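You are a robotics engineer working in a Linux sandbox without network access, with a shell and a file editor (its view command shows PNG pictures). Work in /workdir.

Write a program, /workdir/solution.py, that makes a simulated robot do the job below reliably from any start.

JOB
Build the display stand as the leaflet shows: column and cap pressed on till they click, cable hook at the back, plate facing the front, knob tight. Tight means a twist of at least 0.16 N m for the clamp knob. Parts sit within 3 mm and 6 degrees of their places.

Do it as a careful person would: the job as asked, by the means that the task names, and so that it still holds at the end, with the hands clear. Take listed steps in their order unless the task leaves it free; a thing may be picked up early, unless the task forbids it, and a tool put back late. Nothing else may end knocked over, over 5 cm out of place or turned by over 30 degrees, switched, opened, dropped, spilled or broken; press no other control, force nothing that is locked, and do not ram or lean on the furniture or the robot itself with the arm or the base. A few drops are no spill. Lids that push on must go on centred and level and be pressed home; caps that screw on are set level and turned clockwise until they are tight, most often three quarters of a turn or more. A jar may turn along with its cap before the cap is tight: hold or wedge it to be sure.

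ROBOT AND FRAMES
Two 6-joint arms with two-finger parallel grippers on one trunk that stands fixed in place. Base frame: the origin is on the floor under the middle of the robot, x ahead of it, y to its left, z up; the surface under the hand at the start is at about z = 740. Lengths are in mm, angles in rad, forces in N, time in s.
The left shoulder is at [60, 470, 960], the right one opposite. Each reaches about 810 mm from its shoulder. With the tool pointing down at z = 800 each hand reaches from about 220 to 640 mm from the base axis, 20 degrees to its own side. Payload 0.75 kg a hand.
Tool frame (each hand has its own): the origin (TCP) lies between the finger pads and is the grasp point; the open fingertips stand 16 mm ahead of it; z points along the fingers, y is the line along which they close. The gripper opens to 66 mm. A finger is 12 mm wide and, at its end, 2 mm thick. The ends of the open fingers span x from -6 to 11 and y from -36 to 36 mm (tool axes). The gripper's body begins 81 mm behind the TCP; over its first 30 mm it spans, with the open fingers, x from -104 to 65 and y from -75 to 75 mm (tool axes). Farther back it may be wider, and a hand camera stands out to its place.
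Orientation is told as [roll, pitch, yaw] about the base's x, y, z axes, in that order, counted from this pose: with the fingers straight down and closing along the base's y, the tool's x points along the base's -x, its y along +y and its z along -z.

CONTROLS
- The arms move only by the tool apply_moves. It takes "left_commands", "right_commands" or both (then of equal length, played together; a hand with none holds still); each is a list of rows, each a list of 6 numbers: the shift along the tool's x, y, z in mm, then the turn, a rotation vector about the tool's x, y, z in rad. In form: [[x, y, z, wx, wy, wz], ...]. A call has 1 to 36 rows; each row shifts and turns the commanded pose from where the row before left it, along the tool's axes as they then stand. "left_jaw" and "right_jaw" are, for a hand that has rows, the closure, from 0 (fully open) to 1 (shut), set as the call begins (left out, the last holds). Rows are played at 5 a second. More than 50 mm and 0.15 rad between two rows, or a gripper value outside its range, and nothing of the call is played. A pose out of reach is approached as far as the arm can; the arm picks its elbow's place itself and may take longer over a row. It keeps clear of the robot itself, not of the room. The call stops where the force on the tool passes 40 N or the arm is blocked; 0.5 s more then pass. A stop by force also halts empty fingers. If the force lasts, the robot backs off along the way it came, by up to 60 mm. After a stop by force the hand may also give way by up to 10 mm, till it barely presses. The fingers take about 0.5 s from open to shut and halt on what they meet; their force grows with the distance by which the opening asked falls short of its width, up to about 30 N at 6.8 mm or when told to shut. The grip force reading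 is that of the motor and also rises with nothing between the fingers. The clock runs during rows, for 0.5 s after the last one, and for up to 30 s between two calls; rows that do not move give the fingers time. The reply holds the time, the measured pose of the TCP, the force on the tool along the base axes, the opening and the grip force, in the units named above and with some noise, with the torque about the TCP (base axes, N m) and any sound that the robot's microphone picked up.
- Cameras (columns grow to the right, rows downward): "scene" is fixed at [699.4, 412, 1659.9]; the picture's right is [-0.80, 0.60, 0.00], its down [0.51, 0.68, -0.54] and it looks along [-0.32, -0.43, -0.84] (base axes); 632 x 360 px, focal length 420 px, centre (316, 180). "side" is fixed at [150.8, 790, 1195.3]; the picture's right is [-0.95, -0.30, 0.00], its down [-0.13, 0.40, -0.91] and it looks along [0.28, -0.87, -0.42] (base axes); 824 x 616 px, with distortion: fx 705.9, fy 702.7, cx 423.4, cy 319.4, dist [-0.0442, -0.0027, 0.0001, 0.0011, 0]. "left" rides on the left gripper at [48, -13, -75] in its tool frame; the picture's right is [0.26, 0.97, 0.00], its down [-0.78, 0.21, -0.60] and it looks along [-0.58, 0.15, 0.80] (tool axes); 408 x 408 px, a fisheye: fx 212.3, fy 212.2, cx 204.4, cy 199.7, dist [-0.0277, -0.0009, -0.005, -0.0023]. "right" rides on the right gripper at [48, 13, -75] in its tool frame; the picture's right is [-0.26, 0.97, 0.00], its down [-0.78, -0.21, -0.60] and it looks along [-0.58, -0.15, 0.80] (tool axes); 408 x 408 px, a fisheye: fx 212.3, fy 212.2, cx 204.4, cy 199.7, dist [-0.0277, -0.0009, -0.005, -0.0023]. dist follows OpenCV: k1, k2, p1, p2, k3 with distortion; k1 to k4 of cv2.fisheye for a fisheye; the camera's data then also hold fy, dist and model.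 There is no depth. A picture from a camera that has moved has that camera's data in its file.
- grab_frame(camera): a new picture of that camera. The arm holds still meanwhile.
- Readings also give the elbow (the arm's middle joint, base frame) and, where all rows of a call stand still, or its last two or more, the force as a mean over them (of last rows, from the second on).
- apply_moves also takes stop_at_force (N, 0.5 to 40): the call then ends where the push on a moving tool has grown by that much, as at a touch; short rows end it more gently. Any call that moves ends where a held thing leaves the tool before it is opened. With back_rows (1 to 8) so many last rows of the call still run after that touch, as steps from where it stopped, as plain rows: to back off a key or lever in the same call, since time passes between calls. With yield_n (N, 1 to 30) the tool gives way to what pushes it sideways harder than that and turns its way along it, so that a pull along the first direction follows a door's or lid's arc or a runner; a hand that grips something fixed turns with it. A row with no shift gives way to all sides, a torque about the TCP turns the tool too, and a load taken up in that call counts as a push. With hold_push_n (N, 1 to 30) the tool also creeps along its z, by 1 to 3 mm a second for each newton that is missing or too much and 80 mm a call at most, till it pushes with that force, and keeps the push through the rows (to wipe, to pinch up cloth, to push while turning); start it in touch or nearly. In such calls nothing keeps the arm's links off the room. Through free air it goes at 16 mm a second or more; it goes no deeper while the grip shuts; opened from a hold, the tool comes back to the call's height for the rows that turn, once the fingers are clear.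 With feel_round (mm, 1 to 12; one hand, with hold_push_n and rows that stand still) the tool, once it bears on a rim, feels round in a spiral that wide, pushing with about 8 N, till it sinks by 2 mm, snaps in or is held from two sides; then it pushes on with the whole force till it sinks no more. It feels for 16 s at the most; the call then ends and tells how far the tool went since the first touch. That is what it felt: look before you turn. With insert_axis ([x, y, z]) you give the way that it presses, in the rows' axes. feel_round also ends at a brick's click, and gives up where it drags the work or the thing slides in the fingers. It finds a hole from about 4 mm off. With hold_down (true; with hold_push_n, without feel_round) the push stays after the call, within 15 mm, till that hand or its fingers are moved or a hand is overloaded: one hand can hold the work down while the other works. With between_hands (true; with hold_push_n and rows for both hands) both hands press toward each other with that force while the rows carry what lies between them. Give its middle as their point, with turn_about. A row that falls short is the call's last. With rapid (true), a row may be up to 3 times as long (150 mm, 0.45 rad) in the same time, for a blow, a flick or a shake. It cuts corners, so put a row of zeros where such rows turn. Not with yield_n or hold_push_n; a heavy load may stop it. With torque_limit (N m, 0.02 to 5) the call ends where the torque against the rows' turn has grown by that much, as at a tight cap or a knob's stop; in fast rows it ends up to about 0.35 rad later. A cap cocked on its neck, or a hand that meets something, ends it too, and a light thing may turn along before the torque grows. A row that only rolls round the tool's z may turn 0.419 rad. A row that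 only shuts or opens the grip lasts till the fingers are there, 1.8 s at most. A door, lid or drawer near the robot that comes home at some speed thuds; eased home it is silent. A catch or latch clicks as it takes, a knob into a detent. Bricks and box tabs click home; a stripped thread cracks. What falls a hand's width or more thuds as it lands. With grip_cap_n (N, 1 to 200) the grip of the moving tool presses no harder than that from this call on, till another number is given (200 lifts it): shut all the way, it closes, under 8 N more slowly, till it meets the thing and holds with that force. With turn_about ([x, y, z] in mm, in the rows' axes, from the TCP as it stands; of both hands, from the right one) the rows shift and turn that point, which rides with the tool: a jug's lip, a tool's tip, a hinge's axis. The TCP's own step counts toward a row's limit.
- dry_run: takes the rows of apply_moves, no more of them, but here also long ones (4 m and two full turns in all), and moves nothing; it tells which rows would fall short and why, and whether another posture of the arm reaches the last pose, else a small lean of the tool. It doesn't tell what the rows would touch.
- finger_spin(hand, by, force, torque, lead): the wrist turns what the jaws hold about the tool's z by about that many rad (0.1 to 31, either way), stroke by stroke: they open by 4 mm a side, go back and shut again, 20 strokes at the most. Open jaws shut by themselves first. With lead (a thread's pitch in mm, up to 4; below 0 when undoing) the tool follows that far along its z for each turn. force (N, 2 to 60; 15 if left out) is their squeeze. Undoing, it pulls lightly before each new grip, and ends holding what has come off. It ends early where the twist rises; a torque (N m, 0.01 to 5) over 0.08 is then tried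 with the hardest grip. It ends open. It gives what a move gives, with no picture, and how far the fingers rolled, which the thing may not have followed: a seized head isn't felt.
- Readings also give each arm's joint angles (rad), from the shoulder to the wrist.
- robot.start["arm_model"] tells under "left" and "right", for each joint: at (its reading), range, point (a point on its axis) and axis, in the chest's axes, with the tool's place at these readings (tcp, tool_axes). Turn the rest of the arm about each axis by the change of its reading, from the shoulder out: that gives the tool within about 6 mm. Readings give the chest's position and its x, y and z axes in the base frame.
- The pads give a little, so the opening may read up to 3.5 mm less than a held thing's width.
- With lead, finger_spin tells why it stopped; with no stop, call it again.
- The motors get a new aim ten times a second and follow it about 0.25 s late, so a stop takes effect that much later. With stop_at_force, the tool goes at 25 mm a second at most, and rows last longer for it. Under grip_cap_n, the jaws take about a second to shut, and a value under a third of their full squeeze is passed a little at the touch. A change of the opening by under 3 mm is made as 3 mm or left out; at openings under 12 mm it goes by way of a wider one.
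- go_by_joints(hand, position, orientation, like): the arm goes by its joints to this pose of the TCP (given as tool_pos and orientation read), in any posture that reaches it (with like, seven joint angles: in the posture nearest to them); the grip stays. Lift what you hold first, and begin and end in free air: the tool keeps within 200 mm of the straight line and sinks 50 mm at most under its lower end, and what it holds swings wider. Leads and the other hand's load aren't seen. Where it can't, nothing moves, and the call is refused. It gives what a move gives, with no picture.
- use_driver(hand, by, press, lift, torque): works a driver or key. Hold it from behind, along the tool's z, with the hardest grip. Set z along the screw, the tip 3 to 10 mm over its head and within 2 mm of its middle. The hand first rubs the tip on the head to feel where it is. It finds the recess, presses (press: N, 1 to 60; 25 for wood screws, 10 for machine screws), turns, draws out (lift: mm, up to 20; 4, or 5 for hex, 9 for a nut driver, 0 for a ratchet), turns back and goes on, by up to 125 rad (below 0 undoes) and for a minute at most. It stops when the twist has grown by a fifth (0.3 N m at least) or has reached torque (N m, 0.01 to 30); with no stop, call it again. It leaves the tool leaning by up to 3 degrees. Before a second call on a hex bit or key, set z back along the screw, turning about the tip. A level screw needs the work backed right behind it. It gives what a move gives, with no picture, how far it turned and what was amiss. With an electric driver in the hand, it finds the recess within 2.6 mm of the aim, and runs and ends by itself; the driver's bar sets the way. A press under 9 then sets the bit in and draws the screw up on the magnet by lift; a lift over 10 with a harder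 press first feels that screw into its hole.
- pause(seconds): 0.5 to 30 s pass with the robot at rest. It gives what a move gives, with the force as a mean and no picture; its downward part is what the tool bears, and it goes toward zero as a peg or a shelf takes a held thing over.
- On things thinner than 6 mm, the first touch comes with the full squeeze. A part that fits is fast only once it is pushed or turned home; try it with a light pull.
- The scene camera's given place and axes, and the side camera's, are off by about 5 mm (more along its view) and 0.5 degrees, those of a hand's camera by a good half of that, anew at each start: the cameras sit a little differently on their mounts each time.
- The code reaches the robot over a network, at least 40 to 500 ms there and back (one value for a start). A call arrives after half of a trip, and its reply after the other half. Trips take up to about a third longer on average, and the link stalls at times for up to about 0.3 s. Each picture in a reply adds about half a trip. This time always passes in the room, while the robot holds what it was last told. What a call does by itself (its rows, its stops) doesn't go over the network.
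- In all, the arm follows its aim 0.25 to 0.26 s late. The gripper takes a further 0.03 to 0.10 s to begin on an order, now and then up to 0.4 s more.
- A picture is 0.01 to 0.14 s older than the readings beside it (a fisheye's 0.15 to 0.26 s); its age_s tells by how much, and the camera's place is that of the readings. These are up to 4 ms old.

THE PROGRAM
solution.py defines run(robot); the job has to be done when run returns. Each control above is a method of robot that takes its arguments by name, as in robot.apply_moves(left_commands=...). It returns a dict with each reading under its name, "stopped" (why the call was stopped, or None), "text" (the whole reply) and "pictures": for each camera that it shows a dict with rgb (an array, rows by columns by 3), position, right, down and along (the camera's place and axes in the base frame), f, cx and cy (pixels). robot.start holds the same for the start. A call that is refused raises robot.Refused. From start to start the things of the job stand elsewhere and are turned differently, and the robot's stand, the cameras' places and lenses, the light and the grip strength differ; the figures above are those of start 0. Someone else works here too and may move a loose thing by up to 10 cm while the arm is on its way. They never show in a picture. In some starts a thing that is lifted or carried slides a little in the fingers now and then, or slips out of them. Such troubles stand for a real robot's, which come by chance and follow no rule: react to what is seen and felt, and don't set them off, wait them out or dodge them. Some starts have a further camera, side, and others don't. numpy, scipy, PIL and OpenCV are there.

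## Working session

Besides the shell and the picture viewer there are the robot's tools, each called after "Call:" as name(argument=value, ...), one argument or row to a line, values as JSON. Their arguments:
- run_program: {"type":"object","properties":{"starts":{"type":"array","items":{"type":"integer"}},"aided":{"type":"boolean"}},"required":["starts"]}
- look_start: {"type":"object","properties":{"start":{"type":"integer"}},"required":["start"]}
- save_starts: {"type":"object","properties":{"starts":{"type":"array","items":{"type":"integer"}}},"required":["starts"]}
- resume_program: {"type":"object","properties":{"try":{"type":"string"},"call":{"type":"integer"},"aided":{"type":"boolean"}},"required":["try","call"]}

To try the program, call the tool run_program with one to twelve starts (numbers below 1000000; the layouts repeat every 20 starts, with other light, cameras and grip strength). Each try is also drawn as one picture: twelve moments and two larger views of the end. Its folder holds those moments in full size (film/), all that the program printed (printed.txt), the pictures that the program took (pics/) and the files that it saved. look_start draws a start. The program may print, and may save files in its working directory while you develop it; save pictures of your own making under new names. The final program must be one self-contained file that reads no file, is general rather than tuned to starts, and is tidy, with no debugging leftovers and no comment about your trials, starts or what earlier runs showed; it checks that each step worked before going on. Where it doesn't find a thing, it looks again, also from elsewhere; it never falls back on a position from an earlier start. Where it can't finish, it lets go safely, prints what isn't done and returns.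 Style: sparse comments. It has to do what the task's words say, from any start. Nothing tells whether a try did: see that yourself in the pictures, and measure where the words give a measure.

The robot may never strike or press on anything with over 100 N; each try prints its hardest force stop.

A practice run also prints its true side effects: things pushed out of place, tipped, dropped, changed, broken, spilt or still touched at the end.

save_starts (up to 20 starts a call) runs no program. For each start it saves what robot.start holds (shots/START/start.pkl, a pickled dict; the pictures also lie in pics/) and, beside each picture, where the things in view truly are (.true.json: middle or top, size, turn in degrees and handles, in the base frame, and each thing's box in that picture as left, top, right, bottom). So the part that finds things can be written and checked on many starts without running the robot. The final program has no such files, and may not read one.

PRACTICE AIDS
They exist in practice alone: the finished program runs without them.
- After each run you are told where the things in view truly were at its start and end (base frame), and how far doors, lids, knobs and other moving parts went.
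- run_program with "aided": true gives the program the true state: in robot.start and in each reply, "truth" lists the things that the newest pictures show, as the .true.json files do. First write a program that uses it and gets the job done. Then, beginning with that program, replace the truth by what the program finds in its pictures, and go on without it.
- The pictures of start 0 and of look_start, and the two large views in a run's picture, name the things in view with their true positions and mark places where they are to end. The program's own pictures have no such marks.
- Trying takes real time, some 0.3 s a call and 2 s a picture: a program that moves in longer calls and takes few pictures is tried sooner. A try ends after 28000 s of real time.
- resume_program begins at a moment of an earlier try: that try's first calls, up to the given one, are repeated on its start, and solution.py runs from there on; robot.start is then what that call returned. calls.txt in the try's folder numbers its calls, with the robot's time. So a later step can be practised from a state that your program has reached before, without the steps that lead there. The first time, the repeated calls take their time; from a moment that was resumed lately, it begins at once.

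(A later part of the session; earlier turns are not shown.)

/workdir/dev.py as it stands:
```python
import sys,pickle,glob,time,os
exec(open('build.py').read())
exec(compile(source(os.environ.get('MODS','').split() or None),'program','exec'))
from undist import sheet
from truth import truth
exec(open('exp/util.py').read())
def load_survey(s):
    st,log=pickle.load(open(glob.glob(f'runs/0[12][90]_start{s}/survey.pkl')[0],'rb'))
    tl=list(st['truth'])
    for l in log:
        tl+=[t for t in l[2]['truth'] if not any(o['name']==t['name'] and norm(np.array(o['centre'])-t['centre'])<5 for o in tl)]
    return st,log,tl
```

```bash
cd /workdir && cat src/arm.py src/room.py
```

```text
# One arm: its calibration and its moves

DRIFT = spread_of(0.5, 0.003)
FRICTION_LAG = np.array([0.0045, 0.011, 0.006, 0.002, 0.002, 0.003])
STIFFNESS = np.array([70.0, 160.0, 200.0, 55.0, 75.0, 28.0])
OPEN = 66.0


def camera_pose(picture):
    axes = np.c_[picture["right"], picture["down"], picture["along"]]
    return pose(picture["position"], Rotation.from_matrix(axes).as_matrix())


class Arm:
    def __init__(self, robot, belief, name):
        self.robot, self.belief, self.name = robot, belief, name
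        self.root = pose(shoulder(name) - 127 * UP)
        self.offsets = Offsets(belief, np.zeros(6), np.full(6, 0.027))
        self.base = Node(belief, self.root, spread_of(2.5, 0.006))
        self.flange = Node(belief, pose([-1, 0.3, 0]), spread_of(1.5, 0.008))
        self.drift = Node(belief, pose(), DRIFT)
        self.reading = None
        self.note(robot.start)
        self.command = self.reading
        self.given_mount = inv(self.reading) @ camera_pose(robot.start["pictures"][name])
        self.mount = Node(belief, self.given_mount, spread_of(2.5, 0.006))
        self.lag, self.bias = FRICTION_LAG.copy(), np.zeros(6)
        self.partner = self.held = self.held_width = None
        self.heard = ""

    def note(self, reply):
        value = {key[len(self.name) + 1:]: v for key, v in reply.items() if key.startswith(self.name + "_")}
        self.set_reading(pose(value["tool_pos"], Rotation.from_euler("xyz", value["orientation"]).as_matrix() @ DOWN))
        self.angles = np.delete(np.array(value["joint angles"], float), 2)
        self.width, self.twist = value["width"], value["moment"][2]

    def set_reading(self, T):
        if self.reading is not None:
            d = difference(self.reading, T)
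            keep = np.exp(-(norm(d[:3]) + 150 * norm(d[3:])) / 250)
            faded = Guess(moved(pose(), keep * difference(pose(), self.drift.T)), keep * self.drift.guess().J)
            self.drift.become(faded, DRIFT * np.sqrt(1 - keep ** 2))
        self.reading = T

    def call(self, control, **options):
        reply = getattr(self.robot, control)(**options)
        for arm in (self, self.partner):
            arm.note(reply)
        self.heard += " ".join(line for line in reply["text"].splitlines() if line.startswith("heard"))
        return reply

    # The true pose of the tool

    def place(self):
        q = self.angles + self.offsets.T
        T = forward(self.name, q)
        J = np.zeros((6, STATES))
        J[:, self.offsets.slot] = difference(T, forward(self.name, q + 1e-5 * np.eye(6))).T / 1e-5
        rest = inv(self.root) @ self.reading @ inv(forward(self.name, self.angles))
        return self.base.guess() @ rest @ Guess(T, J) @ self.flange.guess() @ self.drift.guess()

    def where(self):
        return self.links(self.q)[1]

    @property
    def q(self):
        return inverse(self.name, self.reading, self.angles)

    def links(self, q):
        fore, tool = self.base.T @ inv(self.root) @ np.array(links(self.name, q + self.offsets.T))
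        return fore, tool @ self.flange.T @ self.drift.T

    def solve(self, G, near=None):
        """The joint readings at which the tool is truly at the poses G."""
        T = self.root @ inv(self.base.T) @ G @ inv(self.flange.T @ self.drift.T)
        return inverse(self.name, T, near) - self.offsets.T

    def picture(self):
        picture = self.robot.grab_frame(camera=self.name)["pictures"][self.name]
        self.set_reading(camera_pose(picture) @ inv(self.given_mount))
        return self.view(picture)

    def view(self, picture):
        node = Node(self.belief, self.place() @ self.mount.guess(), spread_of(0.05, 0.0004))
        return View(picture, node, self.mount.T, self.width)

    # Moves

    def play(self, poses, opening=None, **options):
        """Commands these poses, one a row. Returns why the robot stopped, or None."""
        poses = np.concatenate([line(a, b, 48, 0.145) for a, b in zip([self.command, *poses], poses)])
        if opening is not None:
            options[self.name + "_jaw"] = float(np.clip(1 - opening / OPEN, 0, 1))
        for part in np.array_split(poses, (len(poses) + 35) // 36):
            rows = difference(np.concatenate([[self.command], part[:-1]]), part)
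            stopped = self.call("apply_moves", **{self.name + "_commands": rows.tolist()}, **options)["stopped"]
            self.command = self.reading if stopped else part[-1]
            if self.lost_hold():
                raise Trouble(f"the {self.held.kind} slipped out of the fingers")
            if stopped:
                return stopped
        return None

    def lost_hold(self):
        return self.held is not None and self.width < self.held_width - 8

    def follow(self, path, opening=None, learn=True, **options):
        """Runs through joint readings, leading each moving joint by its friction, then lets the joints rest."""
        side = np.clip(np.diff(np.vstack([self.q, path]), axis=0) / 0.0006, -1, 1)
        lead = path + self.bias + side * self.lag
        stopped = self.play(forward(self.name, np.vstack([lead, lead[-1], path[-1] + self.bias])), opening, **options)
        if learn and not stopped:
            short = np.clip(path[-1] - self.q, -0.007, 0.007) * (np.abs(side[-1]) == 1) * [1, 1, 1, 0.3, 0.3, 0.3]
            self.bias = np.clip(self.bias + 0.4 * short, -0.015, 0.015)
            self.lag = np.clip(self.lag + 0.3 * short * side[-1], 0.5 * FRICTION_LAG, 2 * FRICTION_LAG)
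        return stopped

    def straight(self, G, step=8.0, **options):
        return self.follow(self.chain(line(self.where(), G, step)), **options)

    def chain(self, poses, near=None):
        path = [self.q if near is None else near]
        for G in poses:
            path.append(self.solve(G, path[-1]))
        return np.array(path[1:])

    def settle(self, G, tolerance=0.5, point=np.zeros(3), tries=6):
        """Corrects the tool's pose till a point of it is within the tolerance; height counts for less."""
        for attempt in range(tries + 1):
            T = self.where()
            error = norm((apply(G, point) - apply(T, point)) * [1, 1, 0.5])
            turn = norm(difference(T, G)[3:])
            if (error < tolerance and turn < 0.015) or attempt == tries:
                return error
            goal = pose(apply(G, point), T[:3, :3]) @ pose(-point) if turn < 0.01 else G
            self.follow(self.solve(goal, self.q)[None])

    def deflection(self, q, force, point=np.zeros(3)):
        """How far the soft joints must be commanded past q for a point of the tool to exert a force."""
        spots = apply(forward(self.name, q + 1e-5 * np.r_[np.zeros((1, 6)), np.eye(6)]), point)
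        return (spots[1:] - spots[0]) @ force / 1e-5 / 1000 / STIFFNESS

    def exert(self, G, forces, point=np.zeros(3), **options):
        """Aims at the pose G while pushing with each of the forces in turn, one a row."""
        q = self.solve(G, self.q)
        return self.play(forward(self.name, np.array([q + self.bias + self.deflection(q, f, point) for f in forces])),
                         **options)

    def relax(self):
        self.play(line(self.command, forward(self.name, self.q + self.bias), 10))

    def grip(self, opening):
        self.play([self.command] * 3, opening)

    def feel_for_hole(self):
        down = (-UP @ self.where()[:3, :3]).tolist()
        self.call("apply_moves", **{self.name + "_commands": [[0] * 6] * 2}, hold_push_n=4, feel_round=3.5, insert_axis=down)
        self.command = self.reading


# Keeping clear of things

FAR = 30.0
FLOOR = block(-500, 1500, -1500, 1500, 0, TABLE)
PLATFORM = block(-200, 185, -600, 600, 700, 836)
FOREARM = block(0, FORE + 25, -32, 32, -32, 32)
JAWS = block(-25, 30, -60, 60, -80, 16)


class Cloud:
    """Points on a body, each with a margin, in small groups."""

    def __init__(self, points, margins, cell=30.0, size=16):
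        group = np.unique(np.floor(points / cell), axis=0, return_inverse=True)[1].ravel()
        members = [np.flatnonzero(group == g) for g in range(group.max() + 1)]
        index = np.array([np.resize(m[i:i + size], size) for m in members for i in range(0, len(m), size)])
        self.points, self.margins = points[index], np.broadcast_to(margins, len(points))[index]
        self.centres = self.points.mean(1)
        self.radii = (norm(self.points - self.centres[:, None]) + self.margins).max(1)

    def gap(self, poses, obstacles, limit=FAR):
        """For each pose of the body, its distance from the obstacles, up to the limit."""
        best = np.full(len(poses), float(limit))
        for shape, T in obstacles:
            local = inv(T) @ poses
            outside = np.clip(np.abs(apply(local, self.centres) - shape.centre) - shape.half, 0, None)
            i, j = np.nonzero(norm(outside) < self.radii + limit)
            if len(i):
                np.minimum.at(best, i, (shape.distance(apply(local[i], self.points[j])) - self.margins[j]).min(1))
        return best


def finger_cloud():
    fine, coarse = FINGER.skin(4), FINGER.skin(9)
    return np.r_[fine[fine[:, 2] > -10], coarse[coarse[:, 2] <= -10]]


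FINGER_POINTS, GRIPPER_POINTS = finger_cloud(), GRIPPER.skin(12)
FOREARM_CLOUD = Cloud(np.outer(np.arange(0, FORE + 1, 20), [1, 0, 0]), 36.0)
SKINS = {kind: shape.skin(6) for kind, shape in SHAPES.items() if kind != "board"}


def hand_cloud(width, held=None):
    """The hand with its fingers this far apart, and the part that it holds."""
    finger = FINGER_POINTS + [0, width / 2, 0]
    points = np.r_[finger, finger * [1, -1, 1], GRIPPER_POINTS]
    margins = np.clip(-points[:, 2] / 16, 0, 6)
    if held:
        skin = apply(held.T, SKINS[held.kind])
        points, margins = np.r_[points, skin], np.r_[margins, np.zeros(len(skin))]
    return Cloud(points, margins)


empty_hand = functools.cache(hand_cloud)


def bodies(arm):
    fore, tool = arm.links(arm.q)
    return [(GRIPPER, tool), (JAWS, tool), (FOREARM, fore)]


class Room:
    def __init__(self):
        self.things, self.fixtures = [], []
        self.random = np.random.default_rng(0)

    def obstacles(self, skip=()):
        things = [(t.shape, t.where()) for t in self.things if t not in skip and t.root().parent is None]
        return [(FLOOR, pose()), (PLATFORM, pose())] + self.fixtures + things

    def gap(self, arm, q, cloud, obstacles, limit=FAR):
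        fore, tool = arm.links(q)
        return np.minimum(cloud.gap(tool, obstacles, limit), FOREARM_CLOUD.gap(fore, obstacles, limit))

    def route(self, arm, goal, cloud, margin=20.0):
        """Joint readings, a row apart, that lead to the goal through free air."""
        obstacles = self.obstacles() + bodies(arm.partner)
        ends = np.array([arm.q, goal])
        tools = arm.links(ends)[1]
        room_at_ends = self.gap(arm, ends, cloud, obstacles)
        known = {}

        def free(i, j):
            if (i, j) not in known:
                path = joint_line(arm.name, stops[i], stops[j], 14, 0.1)
                away = [norm(difference(T, arm.links(path)[1]) * spread_of(1, 100)) for T in tools]
                need = np.minimum(margin, np.min(room_at_ends[:, None] - 1 + 0.2 * np.array(away), 0))
                known[i, j] = (self.gap(arm, path, cloud, obstacles) >= need).all()
            return known[i, j]

        stops = list(ends)
        for extra in (0, 10, 30, 60):
            while len(stops) < 2 + extra:
                share = self.random.choice([0, 1, self.random.random()])
                T = forward(arm.name, ends[0] + share * (ends[1] - ends[0]))
                T[:3, 3] += self.random.normal(size=3) * extra + UP * self.random.uniform(20, 200)
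                T[:2, 3] += unit((shoulder(arm.name) - T[:3, 3])[:2]) * self.random.uniform(0, 120)
                q = inverse(arm.name, T, ends[0] + share * (ends[1] - ends[0]))
                if np.isfinite(strain(q)):
                    stops.append(q)
            length = norm((np.array(stops)[:, None] - stops) * [1, 1, 1, 0.5, 0.5, 0.3]) + 0.05
            ways = [(0, 1)] + [(0, i, 1) for i in range(2, len(stops))]
            ways += [(0, i, j, 1) for i, j in itertools.permutations(range(2, len(stops)), 2)]
            for way in sorted(ways, key=lambda w: length[w[:-1], w[1:]].sum()):
                legs = sorted(zip(way, way[1:]), key=lambda leg: min(leg))
                if all(known.get(leg, True) for leg in legs) and all(free(*leg) for leg in legs):
                    return np.concatenate([joint_line(arm.name, stops[i], stops[j]) for i, j in zip(way, way[1:])])
        raise Trouble(f"no free way for the {arm.name} arm")

    def travel(self, arm, goal, opening=None):
        path = self.route(arm, goal, hand_cloud(max(opening or 0, arm.width), arm.held))
        eased = np.vstack([(arm.q + path[0]) / 2, path[:-1], (3 * path[-1] + np.vstack([arm.q, path])[-2]) / 4, goal])
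        stopped = arm.follow(eased, opening, learn=False)
        if stopped:
            raise Trouble(f"the {arm.name} arm was stopped: {stopped}")

    def withdraw(self, arm):
        """Draws the hand straight out into free air."""
        T, cloud, obstacles = arm.where(), hand_cloud(arm.width, arm.held), self.obstacles()
        back, home = -T[:3, 2], unit((shoulder(arm.name) - T[:3, 3]) * [1, 1, 0])
        best = -np.inf, T
        for length, way in itertools.product((60, 90, 120), (back, UP, back + unit(back * [1, 1, 0]), back + home)):
            G = pose(length * unit(way)) @ T
            path = arm.chain(line(T, G, 5))
            gap = self.gap(arm, np.vstack([arm.q, path]), cloud, obstacles)
            merit = min(gap[-1], 15) + 5 * min(gap.min() - min(gap[0], 4), 0) - length / 30 - min(strain(path[-1]), 20)
            best = max(best, (merit, G), key=lambda b: b[0])
        arm.straight(best[1], learn=False)


def joint_line(hand, a, b, step=26.0, turn=0.12):
    T = forward(hand, a + np.linspace(0, 1, 9)[:, None] * (b - a))
    d = difference(T[:-1], T[1:])
    count = int(8 * max(norm(d[:, :3]).max() / step, norm(d[:, 3:]).max() / turn, np.abs(b - a).max() / 8 / 0.15)) + 1
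    return a + np.linspace(0, 1, count + 1)[1:, None] * (b - a)
```

```bash
cd /workdir && cat src/find.py
```

```text
# Finding things by their colours and outlines

TINT = {"board": "light", "foot": "dark", "boot": "dark", "cap": "dark", "arm": "dark", "spacer": "grey",
        "column": "pale", "clip": "red", "knob": "red", "plate": "blue", "washer": "gold"}
BAND = 12.0
ON_PEG = {"plate": pose([0, 0, 38.7], ry(0.055)), "washer": pose(8 * UP)}
LYING_LOOSE = spread_of([5, 5, 4], [0.1, 0.1, 0.08])
CELL = 3.0
MERIT = np.array([0.6, 0.2, 0.2])
RANDOM = np.random.default_rng(0)


def soft(x):
    return 0.5 + 0.5 * np.tanh(x / 2)


def tint_maps(image):
    """How far each pixel has each tint, judged against the green mat."""
    r, g, b = np.moveaxis(cv2.GaussianBlur(image, (0, 0), 0.8) + 4, -1, 0)
    ratios = np.log(np.stack([r / g, b / g, (r + g + b) / 3], -1))
    mat = ratios[(ratios[..., 0] < -0.16) & (ratios[..., 1] < -0.08) & (ratios[..., 2] > 4)]
    warm, cold, bright = np.moveaxis(ratios - (np.median(mat, 0) if len(mat) > 1500 else [-0.28, -0.22, 4.75]), -1, 0)
    maps = {"green": soft((0.17 - warm) / 0.04) * soft((0.15 - cold) / 0.04),
            "red": soft((warm - 0.68) / 0.06) * soft((cold + 0.35) / 0.06),
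            "blue": soft((cold - 0.2) / 0.03) * soft((cold - warm + 0.1) / 0.04),
            "gold": soft((-0.16 - cold) / 0.04) * soft((warm - 0.18) / 0.03) * soft((0.75 - warm) / 0.06)}
    plain = np.clip(1 - sum(maps.values()), 0, 1)
    for name, share in (("dark", -bright), ("grey", 0.3 - bright), ("pale", bright + 0.3), ("light", bright - 0.1)):
        maps[name] = plain * soft(share / 0.09)
    maps["grey"] += maps["green"] * soft((-0.25 - bright) / 0.07)
    return maps


def edge_field(image):
    """The strength of the edges from 0 to 1, as a vector at twice the angle of their normals."""
    smooth = cv2.GaussianBlur(image, (0, 0), 0.7)
    gy, gx = np.gradient(smooth, axis=(0, 1))
    field = cv2.GaussianBlur(np.stack([(gx * gx - gy * gy).mean(-1), 2 * (gx * gy).mean(-1)], -1), (0, 0), 0.7)
    return field / (norm(field) + (2.5 + 0.06 * smooth.mean(-1)) ** 2)[..., None]


class Scan:
    """A view prepared for searching, with the gripper and the given things blanked out."""

    def __init__(self, view, known=()):
        self.view = view
        height, width = view.rgb.shape[:2]
        uv = np.stack(np.meshgrid(np.arange(1.5, width, 4), np.arange(1.5, height, 4)), -1)
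        hidden = view.hidden(900 * view.rays(uv.reshape(-1, 2)), [(t.shape, t.where()) for t in known])
        hidden = cv2.resize(hidden.reshape(uv.shape[:2]).astype(np.float32), (width, height))
        self.clear = (hidden < 0.15).astype(np.float32)
        self.tints, self.field = tint_maps(view.image), edge_field(view.image) * self.clear[..., None]
        self.ready = {}

    def maps(self, kind):
        if kind not in self.ready:
            own = self.tints[TINT[kind]]
            other = {"board": self.tints["green"], "column": self.tints["dark"], "spacer": 1 - self.tints["dark"]}.get(kind, 1 - own)
            colours = [np.where(self.clear, own, 0.5), np.where(self.clear, other, 0.6)]
            self.ready[kind] = np.dstack([self.field, *colours]).astype(np.float32)
        return self.ready[kind]

    def at(self, points, image):
        """The image's values at points of the room, and how well these are seen."""
        P = apply(inv(self.view.node.T), points)
        uv = self.view.project(P)
        weight = self.view.sample(uv, self.clear) * self.view.inside(uv) * np.minimum(350 / norm(P), 1.2) ** 2
        return self.view.sample(uv, image), weight

    def sees(self, kind, T):
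        weight = self.at(apply(T, SPOTS[kind]), self.clear)[1]
        return weight.mean() * np.mean(weight > 0)


class Look:
    """How a kind of thing looks in one scan at about the pose T: its edges, and spots in and around it."""

    def __init__(self, scan, kind, T):
        self.view, self.maps = scan.view, scan.maps(kind)
        X = inv(self.view.node.T) @ T
        shape, eye = SHAPES[kind], inv(X)[:3, 3]
        p, t, m, weight, contour = shape.outline(eye, max(1, len(shape.axis) // 220))
        n = self.view.linearise(X, p, t, m)[1]
        self.normals = np.c_[n[:, 0] ** 2 - n[:, 1] ** 2, 2 * n[:, 0] * n[:, 1]] * (weight / weight.sum())[:, None]
        inside = SPOTS[kind][~shape.blocked(SPOTS[kind] + 1.5 * unit(eye - SPOTS[kind]), eye)]
        around = (p + 3 * norm(eye - p)[:, None] / self.view.f[0] * m)[contour]
        around = around[~shape.blocked(around + 700 * unit(around - eye), eye)]
        if kind == "column":
            inside, around = inside[inside[:, 2] > BAND + 2], inside[inside[:, 2] < BAND - 1]
        if kind == "board":
            out, depth = unit(m * [1, 1, 0]), np.resize([4, 8, 14, 22], (len(p), 1))
            inside, around = p - depth * out, p + 0.8 * depth * out
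        self.points = np.c_[np.r_[p, inside, around], np.ones(len(p) + len(inside) + len(around))].T.astype(np.float32)
        self.ends = len(p), len(p) + len(inside)

    def rate(self, T):
        """For each of the poses T, how well the edges, the colours inside and those around agree, from 0 to 1."""
        P = (inv(self.view.node.T) @ T)[:, :3].astype(np.float32) @ self.points
        edges, inside, around = np.split(self.view.sample(self.view.project(P.swapaxes(1, 2)), self.maps), self.ends, 1)
        colours = [part.sum(1) / max(part.shape[1], 1) for part in (inside[..., 2], around[..., 3])]
        along = edges[..., 0] * self.normals[:, 0] + edges[..., 1] * self.normals[:, 1]
        return np.stack([along.clip(0, None).sum(1), *colours], -1)


class Pattern:
    """The looks of a kind of thing in those scans that show it best."""

    def __init__(self, scans, kind, T, most=4):
        weights = np.array([scan.sees(kind, T) + 1e-6 for scan in scans])
        chosen = np.argsort(-weights)[:most]
        self.looks, self.weights = [Look(scans[i], kind, T) for i in chosen], weights[chosen]

    def rate(self, T):
        return np.average([look.rate(T) for look in self.looks], 0, self.weights)

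    def improve(self, guess, count=400, rounds=12):
        """Draws ever closer samples round a pose, given with its covariance. Returns the best pose and its merit."""
        T, spread = guess
        mean, stiffness = np.zeros(6), np.linalg.inv(spread)
        for _ in range(rounds):
            d = mean + RANDOM.normal(size=(count, 6)) @ np.linalg.cholesky(spread).T
            merit = self.rate(moved(T, d)) @ MERIT - 0.002 * dot(d @ stiffness, d)
            order = np.argsort(-merit)[:count // 14]
            mean, spread = d[order].mean(0), 0.75 * np.cov(d[order].T) + 0.25 * spread
        return moved(T, d[order[0]]), merit[order[0]]


def surface_spots(kind):
    points = SHAPES[kind].skin(4 if kind != "board" else 100)
    points = RANDOM.permutation(points[np.abs(SHAPES[kind].distance(points)) < 0.3])
    return np.r_[points[:110], points[points[:, 2] < BAND][:40 * (kind == "column")]]


SPOTS = {kind: surface_spots(kind) for kind in SHAPES}


def scout(sight, kind, scan, tries=1):
    """Gives a sight the pose that a wide search finds as its hint."""
    guess, camera = sight.guess(), sight.view.node
    covariance = 2 * camera.belief.covariance(guess) + np.diag(spread_of(0.3, 0.003) ** 2)
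    pattern = Pattern([scan], kind, camera.T @ guess.T)
    found = [pattern.improve((camera.T @ guess.T, covariance)) for _ in range(tries)]
    sight.hint = inv(camera.T) @ max(found, key=lambda f: f[1])[0]


def loose(T, point, sigma):
    """The pose T, with the covariance of shifts along the room's axes and turns about a point of the thing."""
    A = adjoint(inv(T) @ pose(apply(T, point)))
    return T, A @ np.diag(np.square(sigma)) @ A.T


class Border(Sight):
    """A sight of the board that, while it seeks far and wide, heeds only steps from cream to green."""

    def __init__(self, scan, board):
        super().__init__(scan.view, board.shape, board.place, [])
        self.contrast = (scan.tints["green"] - scan.tints["light"]).astype(np.float32)

    def search(self, uv, n, spread):
        if spread < 3:
            return super().search(uv, n, spread)
        s = np.arange(-2.5 * spread - 2, 2.5 * spread + 2.1)
        side = self.view.sample(uv[:, None] + s[:, None] * n[:, None], self.contrast)
        step, s = ((side[:, 4:] - side[:, :-4]).clip(0, 2) / 2) ** 2, s[2:-2]
        k = (step * np.exp(-0.5 * (s / (1.5 * spread)) ** 2)).argmax(1)
        return s[k], step[np.arange(len(k)), k]


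def mean_at(image, points, R):
    """For each cell of a plan view, the mean of its values at the points, turned by R round that cell."""
    cells = np.round((points @ R.T)[:, :2] / CELL).astype(int)
    half = np.abs(cells).max()
    kernel = np.zeros((2 * half + 1,) * 2, np.float32)
    np.add.at(kernel, tuple((cells + half).T), 1 / len(cells))
    return cv2.filter2D(image.astype(np.float32), -1, kernel)


def usual_rests(kind):
    return [ON_PEG[kind]] if kind in ON_PEG else RESTS[kind][:1 + (kind == "column")]


def all_rests(kind):
    return usual_rests(kind)[:kind in ON_PEG] + RESTS[kind][:1 if kind == "foot" else None]


class Scene(Room):
    """What is known of the things on the table."""

    def __init__(self, belief):
        super().__init__()
        self.belief = belief
        self.board = Thing(belief, "board", pose([470, -60, BOARD_TOP], rz(np.pi)), spread_of([70, 70, 0.3], [0.001, 0.001, 0.06]))
        self.things.append(self.board)

    def parts(self, kind):
        return [t for t in self.things if t.kind == kind]

    def sight(self, view, thing):
        return Sight(view, thing.shape, thing.place, [t for t in self.things if t is not thing])

    def lose(self, thing):
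        self.things.remove(thing)
        thing.forget()

    def ground(self, p):
        height = np.full(p.shape[:-1], TABLE)
        for thing, top in [(self.board, BOARD_TOP)] + [(foot, BOARD_TOP + FOOT_TOP) for foot in self.parts("foot")]:
            height[thing.shape.distance(apply(inv(thing.T), lift(p[..., :2], top - 4))) < 0] = top
        return height

    def level(self, thing):
        """Where a part seems to lie flat on level ground, takes that for certain."""
        points = apply(thing.T, SKINS[thing.kind])
        under = np.full(1, BOARD_TOP) if thing.kind == "foot" else self.ground(points)
        for rest in RESTS[thing.kind]:
            turn = Rotation.align_vectors([UP], [thing.T[:3, :3] @ rest[2, :3]])[0]
            middle = apply(thing.T, MIDDLES[thing.kind])
            flat = pose(lift(middle[:2], under[0] + apply(rest, MIDDLES[thing.kind])[2]), turn.as_matrix()) @ pose(-middle) @ thing.T
            if np.ptp(under) == 0 and turn.magnitude() < 0.07 and norm(flat[:3, 3] - thing.T[:3, 3]) < 4:
                upright = pose(MIDDLES[thing.kind], rest[:3, :3].T)
                sigma = spread_of([99, 99, 0.3], [0.003, 0.003, 9])
                self.belief.update([Tie(lambda: thing.guess() @ upright, flat @ upright, sigma)], (1, 1))
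                return

    def on_table(self, p):
        x, y, _ = np.moveaxis(apply(inv(self.board.T), p), -1, 0)
        return (-290 < x) & (x < 190) & (abs(y) < 560) & ((x > -160) | (abs(y) > 230))

    def anchor(self, view):
        """Ties a view to the board, however far off its camera is read."""
        scan = Scan(view)
        sight = Border(scan, self.board)
        spreads = (20, 18, 16, 12, 10, 8, 6, 4, 3, 2, 1.5, 1, 1)
        if self.belief.sigma(sight.guess())[:3].max() > 25:
            scout(sight, "board", scan, 3)
            spreads = (0, 0) + spreads
        return bool(self.belief.absorb([sight], spreads, 0.6))

    def plan_view(self, scans, tint, height):
        """A grid this high over the ground, and the edges and the tint that the scans agree on there."""
        grid = np.stack(np.meshgrid(np.arange(-310, 211, CELL), np.arange(-580, 581, CELL), indexing="ij"), -1)
        points = apply(self.board.T, lift(grid, 0))
        points[..., 2] = ndimage.gaussian_filter(self.ground(points), 15 / CELL) + height
        seen = [scan.at(points, np.dstack([norm(scan.field), scan.tints[tint]])) for scan in scans]
        total = sum(weight for _, weight in seen)[..., None] + 0.5
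        edges, own = np.moveaxis(sum(value * weight[..., None] for value, weight in seen) / total, -1, 0)
        return points, edges - ndimage.gaussian_filter(edges, 7 / CELL), own

    def guesses(self, scans, kind, rest, count):
        """Rough poses in which a kind of part may be lying in a given way."""
        shape, eye = SHAPES[kind], apply(inv(rest), 3000 * UP)
        p, _, m, _, contour = shape.outline(eye)
        rim, around = apply(rest, p), apply(rest, (p + 7 * m)[contour])
        hull = planes_of(apply(rest, shape.points)[:, :2])
        around = around[(around[:, :2] @ hull[:, :2].T + hull[:, 2]).max(1) > 0]
        top = apply(rest, SKINS[kind][~shape.blocked(SKINS[kind] + unit(eye), eye)])
        height = np.percentile(rim[:, 2], 70)
        rim = rim[np.abs(rim[:, 2] - height) < 12]
        across = (rim - rim.mean(0))[:, :2] @ np.linalg.eigh(np.cov(rim[:, :2].T))[1][:, 0]
        tint, weight = TINT[kind], 0.2 if kind == "column" else 0.4
        if kind == "column" and height > 100:
            tint, top = "dark", 0.6 * top
        points, edges, own = self.plan_view(scans, tint, height)
        period = 2 * np.pi / (TURNS[kind] if abs(rest[2, 2]) > 0.99 else 1)
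        turns = rz(np.linspace(0, period, int(period * norm(rim[:, :2]).max() / 6) + 1, endpoint=False))
        merit = np.array([np.minimum(mean_at(edges, rim[across > 0], R), mean_at(edges, rim[across <= 0], R))
                          + weight * (mean_at(own, top, R) - (1 + (tint == "gold")) * mean_at(own, around, R))
                          for R in turns]) * self.on_table(points)
        window = 1 + int(len(turns) / period / 2), 9, 9
        peaks = np.argwhere((merit > 0.04) & (merit == ndimage.maximum_filter(merit, window, mode="wrap")))
        return [pose(points[i, j] - height * UP, self.board.T[:3, :3] @ turns[k]) @ rest
                for k, i, j in peaks[np.argsort(-merit[tuple(peaks.T)])][:count]]

    def polish(self, scans, kind, T, share, rounds):
        sigma = share * LYING_LOOSE * spread_of(1, min(1, 60 / SHAPES[kind].reach))
        return Pattern(scans, kind, T).improve(loose(T, MIDDLES[kind], sigma), 140, rounds)

    def add(self, kind, T, views):
        """Adds a part near the pose T and fits it to the views. Returns it, and the share of its edges that they show."""
        thing = Thing(self.belief, kind, pose(apply(T, MIDDLES[kind])), spread_of(3, 0.08))
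        thing.become(thing.guess() @ (inv(thing.T) @ T), np.zeros(6))
        sights = [self.sight(view, thing) for view in views]
        self.belief.update(sights)
        self.things.append(thing)
        return thing, sum(s.support for s in sights) / (sum(s.count for s in sights) + 15)

    def overlaps(self, kind, T):
        return any((t.shape.distance(apply(inv(t.where()) @ T, SPOTS[kind])) < -1).mean() > 0.04
                   or norm(apply(T, MIDDLES[kind]) - apply(t.where(), MIDDLES[t.kind])) < 20 for t in self.things[1:])

    def find(self, kinds, views, rests, on_foot=False):
        """Adds one part of each of the listed kinds that the views show. Returns the kinds still missing."""
        scans = [Scan(view, [t for t in self.things[1:] if not (on_foot and t.kind == "foot")]) for view in views]
        candidates = []
        for kind in dict.fromkeys(kinds):
            count = kinds.count(kind)
            rough = [self.polish(scans, kind, T, 0.6, 1) for rest in rests(kind) for T in self.guesses(scans, kind, rest, 5 + count)]
            for T, _ in sorted(rough, key=lambda r: -r[1])[:1 + count]:
                candidates.append((kind, *self.polish(scans, kind, self.polish(scans, kind, T, 1, 4)[0], 0.4, 4)))
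        missing = list(kinds)
        for kind, T, merit in sorted(candidates, key=lambda c: -c[2]):
            if kind in missing and merit > 0.47 and not self.overlaps(kind, T):
                saved = self.belief.save()
                thing, share = self.add(kind, T, views)
                if merit + share > 1.0:
                    missing.remove(kind)
                    self.level(thing)
                else:
                    self.lose(thing)
                    self.belief.restore(saved)
        return missing
```

```bash
cd /workdir && cat src/plan.py; cat t11.py
```

```text
# Choosing grasps and places

PAD = np.array([3.0, 0.0, 10.0])
APPROACH, LIFT, HOVER = 60.0, 45.0, 15.0
STAGING = 1.5
SLACK = 12.0

# Where the pads go: point, width there, number of directions, extra cost
HOLDS = {
    "foot": [((0, 0, 32), 29, 4, 0)],
    "column": [((0, 0, z), 36, 4, cost) for z, cost in ((172, 0), (145, 0.1), (118, 0.1), (95, 0.3), (45, 0.8))],
    "boot": [((0, 0, 11), 53, 4, 0)],
    "clip": [((0, 0, 9.5), 47, 2, 0)],
    "spacer": [((0, 0, 21), 45, 4, 0)],
    "arm": [((38, 0, 20), 26, 2, 0), ((0, 0, 20), 49, 2, 0.2)],
    "washer": [((0, 0, 3), 26, 12, 0), ((0, 0, 7.5), 26, 12, 0.5)],
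    "plate": [((0, 0, 17), 26, 2, 0), ((-4, 0, 20), 26, 2, 0.3)],
    "cap": [((0, 0, 12), 37, 4, 0), ((0, 0, 9), 37, 4, 0.3)],
    "knob": [((0, 0, 12), 31.5, 12, 0)],
}


def turns_of(kind):
    return pose(R=rz(np.arange(TURNS[kind]) * 2 * np.pi / TURNS[kind]))


def tilt(tools):
    return np.pi - lean(tools)


class Grasps:
    """Tool poses in a part's frame. Those of one family differ only by a turn that leaves the part the same."""

    def __init__(self, kind, tool, width, cost, family, least):
        self.kind, self.tool, self.least = kind, np.array(tool), least
        self.width, self.cost = np.broadcast_to(width, len(tool)), np.broadcast_to(cost, len(tool))
        self.family = np.unique(family, axis=0, return_inverse=True)[1].ravel()

    def best_of_family(self, cost):
        return np.stack([cost[..., self.family == f].min(-1) for f in range(self.family.max() + 1)], -1)[..., self.family]

    def gaps(self, tools, obstacles, chosen):
        """The open hand's distance from obstacles, for a row of poses for each of the chosen grasps."""
        gap = np.zeros(tools.shape[:2])
        for width in np.unique(self.width[chosen]):
            k = chosen & (self.width == width)
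            gap[k] = empty_hand(width + SLACK).gap(tools[k].reshape(-1, 4, 4), obstacles, 8).reshape(k.sum(), -1)
        return gap


@functools.cache
def all_grasps(kind):
    rows = []
    for index, (point, width, count, cost) in enumerate(HOLDS[kind]):
        for angle, k in itertools.product(np.radians(np.arange(-180, 180, 7.5)), range(count)):
            tool = aim(point, 2 * np.pi * k / count, angle) @ pose(-PAD * [kind != "knob", 1, 1])
            rows.append((tool, width, cost + 0.3 * (angle < -0.01), (index, angle, k * (TURNS[kind] == 1))))
    grasps = Grasps(kind, *zip(*rows), 0.8)
    way_in = backed(grasps.tool[:, None], np.array([0, 15, 30, 45]))
    fits = grasps.gaps(way_in, [(SHAPES[kind], pose())], np.ones(len(rows), bool)).min(1) > 1
    return Grasps(kind, *zip(*itertools.compress(rows, fits)), 0.8)


def present_grasp(arm):
    kind = arm.held.kind
    return Grasps(kind, turns_of(kind) @ inv(arm.held.T), round(arm.width + 1.5), 0.0, [0] * TURNS[kind], -1.5)


class Step:
    """The place of one part on the stand: on a post of its base, whose tip it meets at the height entry over its seat."""

    def __init__(self, kind, base, seat, tip, fall, before):
        self.kind, self.base, self.seat, self.entry, self.fall = kind, base, pose(seat), tip - seat[2], fall
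        self.on_foot = next((s.on_foot for s in before if s.kind == base), pose()) @ self.seat
        self.stand = [(SHAPES["foot"], pose()), (FLOOR, pose(-BOARD_TOP * UP))] + [(SHAPES[s.kind], s.on_foot) for s in before]

    @functools.lru_cache(40)
    def fit(self, grasps):
        """For each grasp: how ill it suits this step, and how low over the seat the hand can bring the part."""
        heights = np.linspace(self.entry + HOVER, 0, int(self.entry / 6) + 4)
        tools = raised(self.on_foot @ grasps.tool[:, None], heights)
        angle = tilt(grasps.tool)
        steepest = {"knob": 0.1, "column": 2.0}.get(self.kind, 1.2)
        free = grasps.gaps(tools, self.stand, angle < steepest) > grasps.least + 2
        reached = np.cumprod(free, 1).sum(1)
        low = heights[np.maximum(reached - 1, 0)]
        cost = 0.008 * np.clip(low - 50, 0, None) + 0.4 * (low > 92) + 3 * np.clip(angle - 1, 0, None)
        return np.where((low <= self.fall) & (angle < steepest), cost, np.inf), low


def make_steps():
    steps = []
    for kind, base, seat, tip, fall in (
            ("column", "foot", (0, 0, FOOT_TOP), STUB_TOP, 0), ("boot", "column", (0, 0, 0), COLUMN_LENGTH, 165),
            ("clip", "column", (0, 0, 19.8), COLUMN_LENGTH, 145), ("spacer", "column", (0, 0, 33.8), COLUMN_LENGTH, 130),
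            ("spacer", "column", (0, 0, 68.8), COLUMN_LENGTH, 95), ("arm", "column", (0, 0, 103.8), COLUMN_LENGTH, 40),
            ("washer", "arm", (STUD_X, 0, 34.2), STUD_TOP, 25), ("plate", "arm", (STUD_X, 0, 39.2), STUD_TOP, 15),
            ("cap", "column", (0, 0, COLUMN_LENGTH - 6), COLUMN_LENGTH, 0), ("knob", "arm", (STUD_X, 0, 65.4), STUD_TOP, 0)):
        steps.append(Step(kind, base, seat, tip, fall, list(steps)))
    return steps


STEPS = make_steps()
# Drawn by its stub, the foot rolls like a cart whose axle lies this far ahead of the stub.
AXLE = 132.0


def trail(F, directions, lengths, step=10.0):
    """The poses of the foot as its stub is drawn along straight lines."""
    poses, yaw = [], heading(F)
    for gone in np.arange(step, lengths.max() + 1, step):
        yaw = yaw - (gone <= lengths) * np.sin(directions - yaw) * step / AXLE
        poses.append(pose(F[..., :3, 3] + np.minimum(gone, lengths)[:, None] * rz(directions)[..., 0], rz(yaw)))
    return np.stack(poses, 1)


class Planner:
    """Rates grasps for both arms: costs come in arrays whose last two axes run over the arms and the grasps."""

    def __init__(self, scene, arms):
        self.scene, self.arms = scene, arms

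    def costs(self, grasps, tools, usable, obstacles=None):
        """The cost of running through a row of tool poses for each grasp: strain, and the risk of touching things."""
        usable = np.broadcast_to(usable, tools.shape[:-3])
        costs = np.full((len(self.arms),) + usable.shape, np.inf)
        for cost, arm in zip(costs, self.arms):
            q = arm.solve(tools[usable], arm.solve(tools[usable][:, :1]))
            jump = np.abs(np.diff(q, axis=1)).max((1, 2), initial=0) > 0.9
            cost[usable] = strain(q, grasps.least < 0).max(1) + 2 * jump + 0.25 * tilt(tools[usable][:, 0]) ** 2
            if obstacles:
                fore = arm.links(q)[0]
                cost[usable] += np.where(FOREARM_CLOUD.gap(fore[:, -2], obstacles, 8) < 5, np.inf, 0)
        if obstacles:
            gap = grasps.gaps(tools, obstacles, np.isfinite(costs).any(0)).min(1)
            costs += np.where(gap < grasps.least, np.inf, 0.012 * (8 - gap) ** 2)
        return np.moveaxis(costs, 0, -2)

    def take(self, grasps, T, obstacles=None):
        """The cost of picking a part up from the poses T, or of putting it down there."""
        G = T[..., None, :, :] @ grasps.tool
        ways = [backed(G, APPROACH), backed(G, APPROACH / 2), G, raised(G, LIFT)] if obstacles else [G]
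        lever = norm((apply(G, PAD) - apply(T, MIDDLES[grasps.kind])[..., None, :])[..., :2])
        steepest = 1.9 if grasps.kind == "column" else 1.1
        extra = grasps.cost + (lever / (40 if grasps.kind == "column" else 80)) ** 2
        return self.costs(grasps, np.stack(ways, -3), tilt(G) < steepest, obstacles) + extra[..., None, :]

    def seat(self, step, grasps, foot, obstacles=None):
        """The cost of bringing a part to its place on the stand."""
        fit, low = step.fit(grasps)
        heights = np.stack([low * 0 + step.entry + HOVER, low, (low + step.entry) / 2], 1)[:, :3 if obstacles else 1]
        tools = foot[..., None, None, :, :] @ raised(step.on_foot @ grasps.tool[:, None], heights)
        return fit + (3 if step.kind == "knob" else 1.5) * self.costs(grasps, tools, np.isfinite(fit), obstacles)

    def around_stand(self, part):
        foot = self.scene.parts("foot")[0]
        return foot.T, self.scene.obstacles([part] + [t for t in self.scene.things if t.root() is foot])

    def spots(self, kind, obstacles):
        """Poses in which a part could be put down on the board or the foot, clear of other things."""
        scene = self.scene
        points = apply(scene.board.T, lift(list(itertools.product(range(-120, 121, 20), range(-280, 281, 20))), 0))
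        points[:, 2] = scene.ground(points)
        ring = points[:, None] + 32 * rz(np.arange(8) * np.pi / 4)[..., 0]
        room = np.min([shape.distance(apply(inv(T), points + 30 * UP)) for shape, T in obstacles], 0)
        points = points[(scene.ground(ring) == points[:, 2:]).all(1) & (room > 29)]
        S = []
        for rest in RESTS[kind]:
            yaws = np.arange(0, 2 * np.pi / (TURNS[kind] if abs(rest[2, 2]) > 0.99 else 1) - 0.01, np.pi / 8)
            S.append((pose(points[:, None], rz(yaws)) @ rest).reshape(-1, 4, 4))
        upright = np.concatenate([np.full(len(s), i == 0) for i, s in enumerate(S)])
        return np.concatenate(S), upright

    def staging(self, step, part, grasps, picking, keep_clear=()):
        """The best spot to put a part down and take it anew: total cost, pose, and the costs of the first grasps."""
        kind, second = step.kind, all_grasps(step.kind)
        obstacles = self.scene.obstacles([part]) + list(keep_clear)
        onward = second.best_of_family(self.seat(step, second, *self.around_stand(part))) * 1.0
        S, upright = self.spots(kind, obstacles)
        cloud = Cloud(SKINS[kind], 0.0)

        def rate(S, upright, obstacles=None):
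            first = picking + grasps.best_of_family(self.take(grasps, S, obstacles))
            then = (self.take(second, S, obstacles) + onward).min((-2, -1))
            return first.min((-2, -1)) + np.minimum(then, 8 + 2 * lean(S)) + 0.5 * ~upright, first

        best = np.inf, None, None
        for chosen in (upright, ~upright):
            if best[0] < 8 or not chosen.any():
                break
            pool = np.flatnonzero(chosen)
            pool = self.scene.random.permutation(pool)[:900]
            pool = pool[cloud.gap(raised(S[pool], 12), obstacles, 12) > 7]
            rough = rate(S[pool], upright[pool])[0]
            for _ in range(25):
                if not len(pool) or rough.min() >= best[0]:
                    break
                k = pool[rough.argmin()]
                points = apply(S[k], SKINS[kind])
                if np.ptp(self.scene.ground(points)) == 0:
                    cost, first = rate(S[k], upright[k], obstacles)
                    best = min(best, (cost, S[k], first), key=lambda b: b[0])
                rough = np.where(pool == k, np.inf, rough + 0.3 * (norm(S[pool, :3, 3] - S[k, :3, 3]) < 30))
        return best

    def choose_pick(self, step, part, keep_clear=()):
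        """The cost, arm, tool pose in the part's frame and width for taking a part up."""
        grasps = all_grasps(part.kind)
        picking = self.take(grasps, part.T, self.scene.obstacles([part]))
        total = picking + grasps.best_of_family(self.seat(step, grasps, *self.around_stand(part)))
        if keep_clear or total.min() > picking.min() + STAGING + 0.5:
            cost, spot, first = self.staging(step, part, grasps, picking, keep_clear)
            if keep_clear or cost + STAGING < total.min():
                total = np.full_like(total, np.inf) if spot is None else first - first.min() + cost + STAGING
        a, g = np.unravel_index(total.argmin(), total.shape)
        return total[a, g], self.arms[a], grasps.tool[g], grasps.width[g]

    def choose_seat(self, step, arm):
        """For the part in the hand: the cost, its pose on its base, and how low the hand can bring it."""
        grasps = present_grasp(arm)
        cost = self.seat(step, grasps, *self.around_stand(arm.held))[self.arms.index(arm)]
        if step.kind == "knob":
            cost = cost + 0.3 * arm.solve(self.around_stand(arm.held)[0] @ step.on_foot @ grasps.tool)[:, 5]
        k = cost.argmin()
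        return cost[k], step.seat @ turns_of(step.kind)[k], step.fit(grasps)[1][k]

    def choose_spot(self, step, arm, keep_clear=()):
        """The pose in which to put down the part in the hand."""
        grasps = present_grasp(arm)
        picking = np.array([[0 if a is arm else np.inf] for a in self.arms])
        spot = self.staging(step, arm.held, grasps, picking, keep_clear)[1]
        if spot is None:
            raise Trouble(f"there is no room to put the {step.kind} down")
        cost = self.take(grasps, spot, self.scene.obstacles())[self.arms.index(arm)]
        return spot @ turns_of(step.kind)[cost.argmin()]

    def foot_costs(self, steps, feet):
        """How hard the given steps would be with the foot at each of these poses."""
        total, taken = 0.0, []
        for step in steps:
            grasps = all_grasps(step.kind)
            seating = grasps.best_of_family(self.seat(step, grasps, feet))
            cost = seating.min((1, 2)) + STAGING + 1
            for part in [p for p in self.scene.parts(step.kind) if p.parent is None and p not in taken][:1]:
                taken.append(part)
                picking = self.take(grasps, part.T, self.scene.obstacles(taken))
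                if np.isfinite(picking).any():
                    cost = np.minimum(cost, (picking - picking.min() + seating).min((1, 2)))
            total = total + np.minimum(cost, 20)
        return total

    def choose_drag(self, foot, steps):
        """The next straight pull that brings the foot within easy reach, and the parts in its way; None if it may stay."""
        scene, random = self.scene, self.scene.random
        first = trail(foot.T, random.uniform(-np.pi, np.pi, 2500), 10.0 * random.integers(2, 14, 2500))
        second = trail(first[:, -1], random.uniform(-np.pi, np.pi, 2500), 10.0 * random.integers(-8, 12, 2500).clip(0))
        paths = np.concatenate([np.broadcast_to(foot.T, (2500, 1, 4, 4)), first, second], 1)
        legs = norm(np.diff(paths[:, [0, first.shape[1], -1], :3, 3], axis=1))
        outline = SKINS["foot"][SKINS["foot"][:, 2] < 1]
        outline = lift(outline[ConvexHull(outline[:, :2]).vertices, :2], 10)
        overhang = (np.abs(apply(inv(scene.board.T) @ paths, outline) - scene.board.shape.centre) - scene.board.shape.half)[..., :2].max((2, 3))
        stud = min(norm(apply(paths[:, -1], [STUD_X, 0, 0])[:, :2] - shoulder(arm.name)[:2]) for arm in self.arms[1:])
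        chosen = np.flatnonzero((overhang.max(1) < max(25, overhang[0, 0] + 3)) & (stud < 560))
        cost = 0.006 * legs.sum(1) + 0.4 * (legs[:, 1] > 0) + 0.02 * overhang[:, -1].clip(0) + 0.5
        chosen = chosen[np.argsort(cost[chosen])][:400]
        costs = self.foot_costs(steps, np.concatenate([foot.T[None], paths[chosen, -1]]))
        best = costs[0], None
        cloud = Cloud(SKINS["foot"][np.abs(SKINS["foot"][:, 2] - 10) < 4.5], 0.0)
        grasps = all_grasps("foot")
        parts = [t for t in scene.things[1:] if t.root() is not foot]
        for total, k in sorted(zip(costs[1:] + cost[chosen], chosen))[:150]:
            if total >= best[0]:
                break
            hits = [(gap < min(7, gap[0] - 1)).any() for gap in (cloud.gap(paths[k], [o], 10) for o in scene.fixtures + [(t.shape, t.T) for t in parts])]
            blockers = list(itertools.compress(parts, hits[len(scene.fixtures):]))
            total += (STAGING + 1) * len(blockers)
            if total < best[0] and not any(hits[:len(scene.fixtures)]):
                path = paths[k, :int(legs[k, 0] / 10 + 1.5)]
                G = path[None, [0, len(path) // 2, -1]] @ grasps.tool[:, None]
                tools = np.concatenate([backed(G[:, :1], APPROACH), G], 1)
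                pulling = self.costs(grasps, tools, tilt(grasps.tool) < 1.1, scene.obstacles([foot] + blockers)) + grasps.cost
                a, g = np.unravel_index(pulling.argmin(), pulling.shape)
                if total + pulling.min() < best[0]:
                    best = total + pulling.min(), (self.arms[a], grasps.tool[g], path, blockers, paths[k])
        self.note = costs[0], best[0]
        return best[1]


exec(open('dev.py').read())
COL=dict(board=(230,225,200),foot=(70,70,80),column=(170,170,170),boot=(0,0,0),clip=(220,30,30),spacer=(110,110,110),arm=(40,20,60),washer=(200,160,0),plate=(40,80,220),cap=(0,90,90),knob=(255,0,100))
def px(P): return np.c_[190-P[:,1]*0.33,270-P[:,0]*0.33]
def draw(L,text='',extra=()):
    im=np.full((270,380,3),(120,170,140),np.uint8)
    for k,T in L:
        for c in SHAPES[k].corners: cv2.fillConvexPoly(im,cv2.convexHull((px(apply(T,c))*16).astype(np.int32)),COL[k],cv2.LINE_AA,4)
        if k=='foot': cv2.circle(im,tuple(px(apply(T,[[70,0,0]]))[0].astype(int)),2,(255,255,0),-1);cv2.circle(im,tuple(px(T[None,:3,3])[0].astype(int)),4,(255,255,255),-1)
    for k,T in extra:
        cv2.polylines(im,[cv2.convexHull((px(apply(T,SHAPES[k].points))*16).astype(np.int32))],True,(255,0,255),1,cv2.LINE_AA,4)
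    for h in SIDE:
        for r in (550,700): cv2.circle(im,tuple(px(shoulder(h)[None])[0].astype(int)),int(r*.33),(255,255,255) if r==550 else (255,200,0),1,cv2.LINE_AA)
    cv2.putText(im,text,(3,14),0,0.45,(0,0,0),1); return im
if __name__=='__main__':
  out=[]
  for s in range(20):
    L=pickle.load(open(f'lay/{s}.pkl','rb')); F=dict(L)['foot']; d=lambda p,h:int(norm((apply(F,p)-shoulder(h))[:2]))
    out.append(draw(L,f"{s} stub L{d([0,0,0],'left')} R{d([0,0,0],'right')} stud L{d([70,0,0],'left')} R{d([70,0,0],'right')}"))
  sheet(out,4,'pics/a.png')
```

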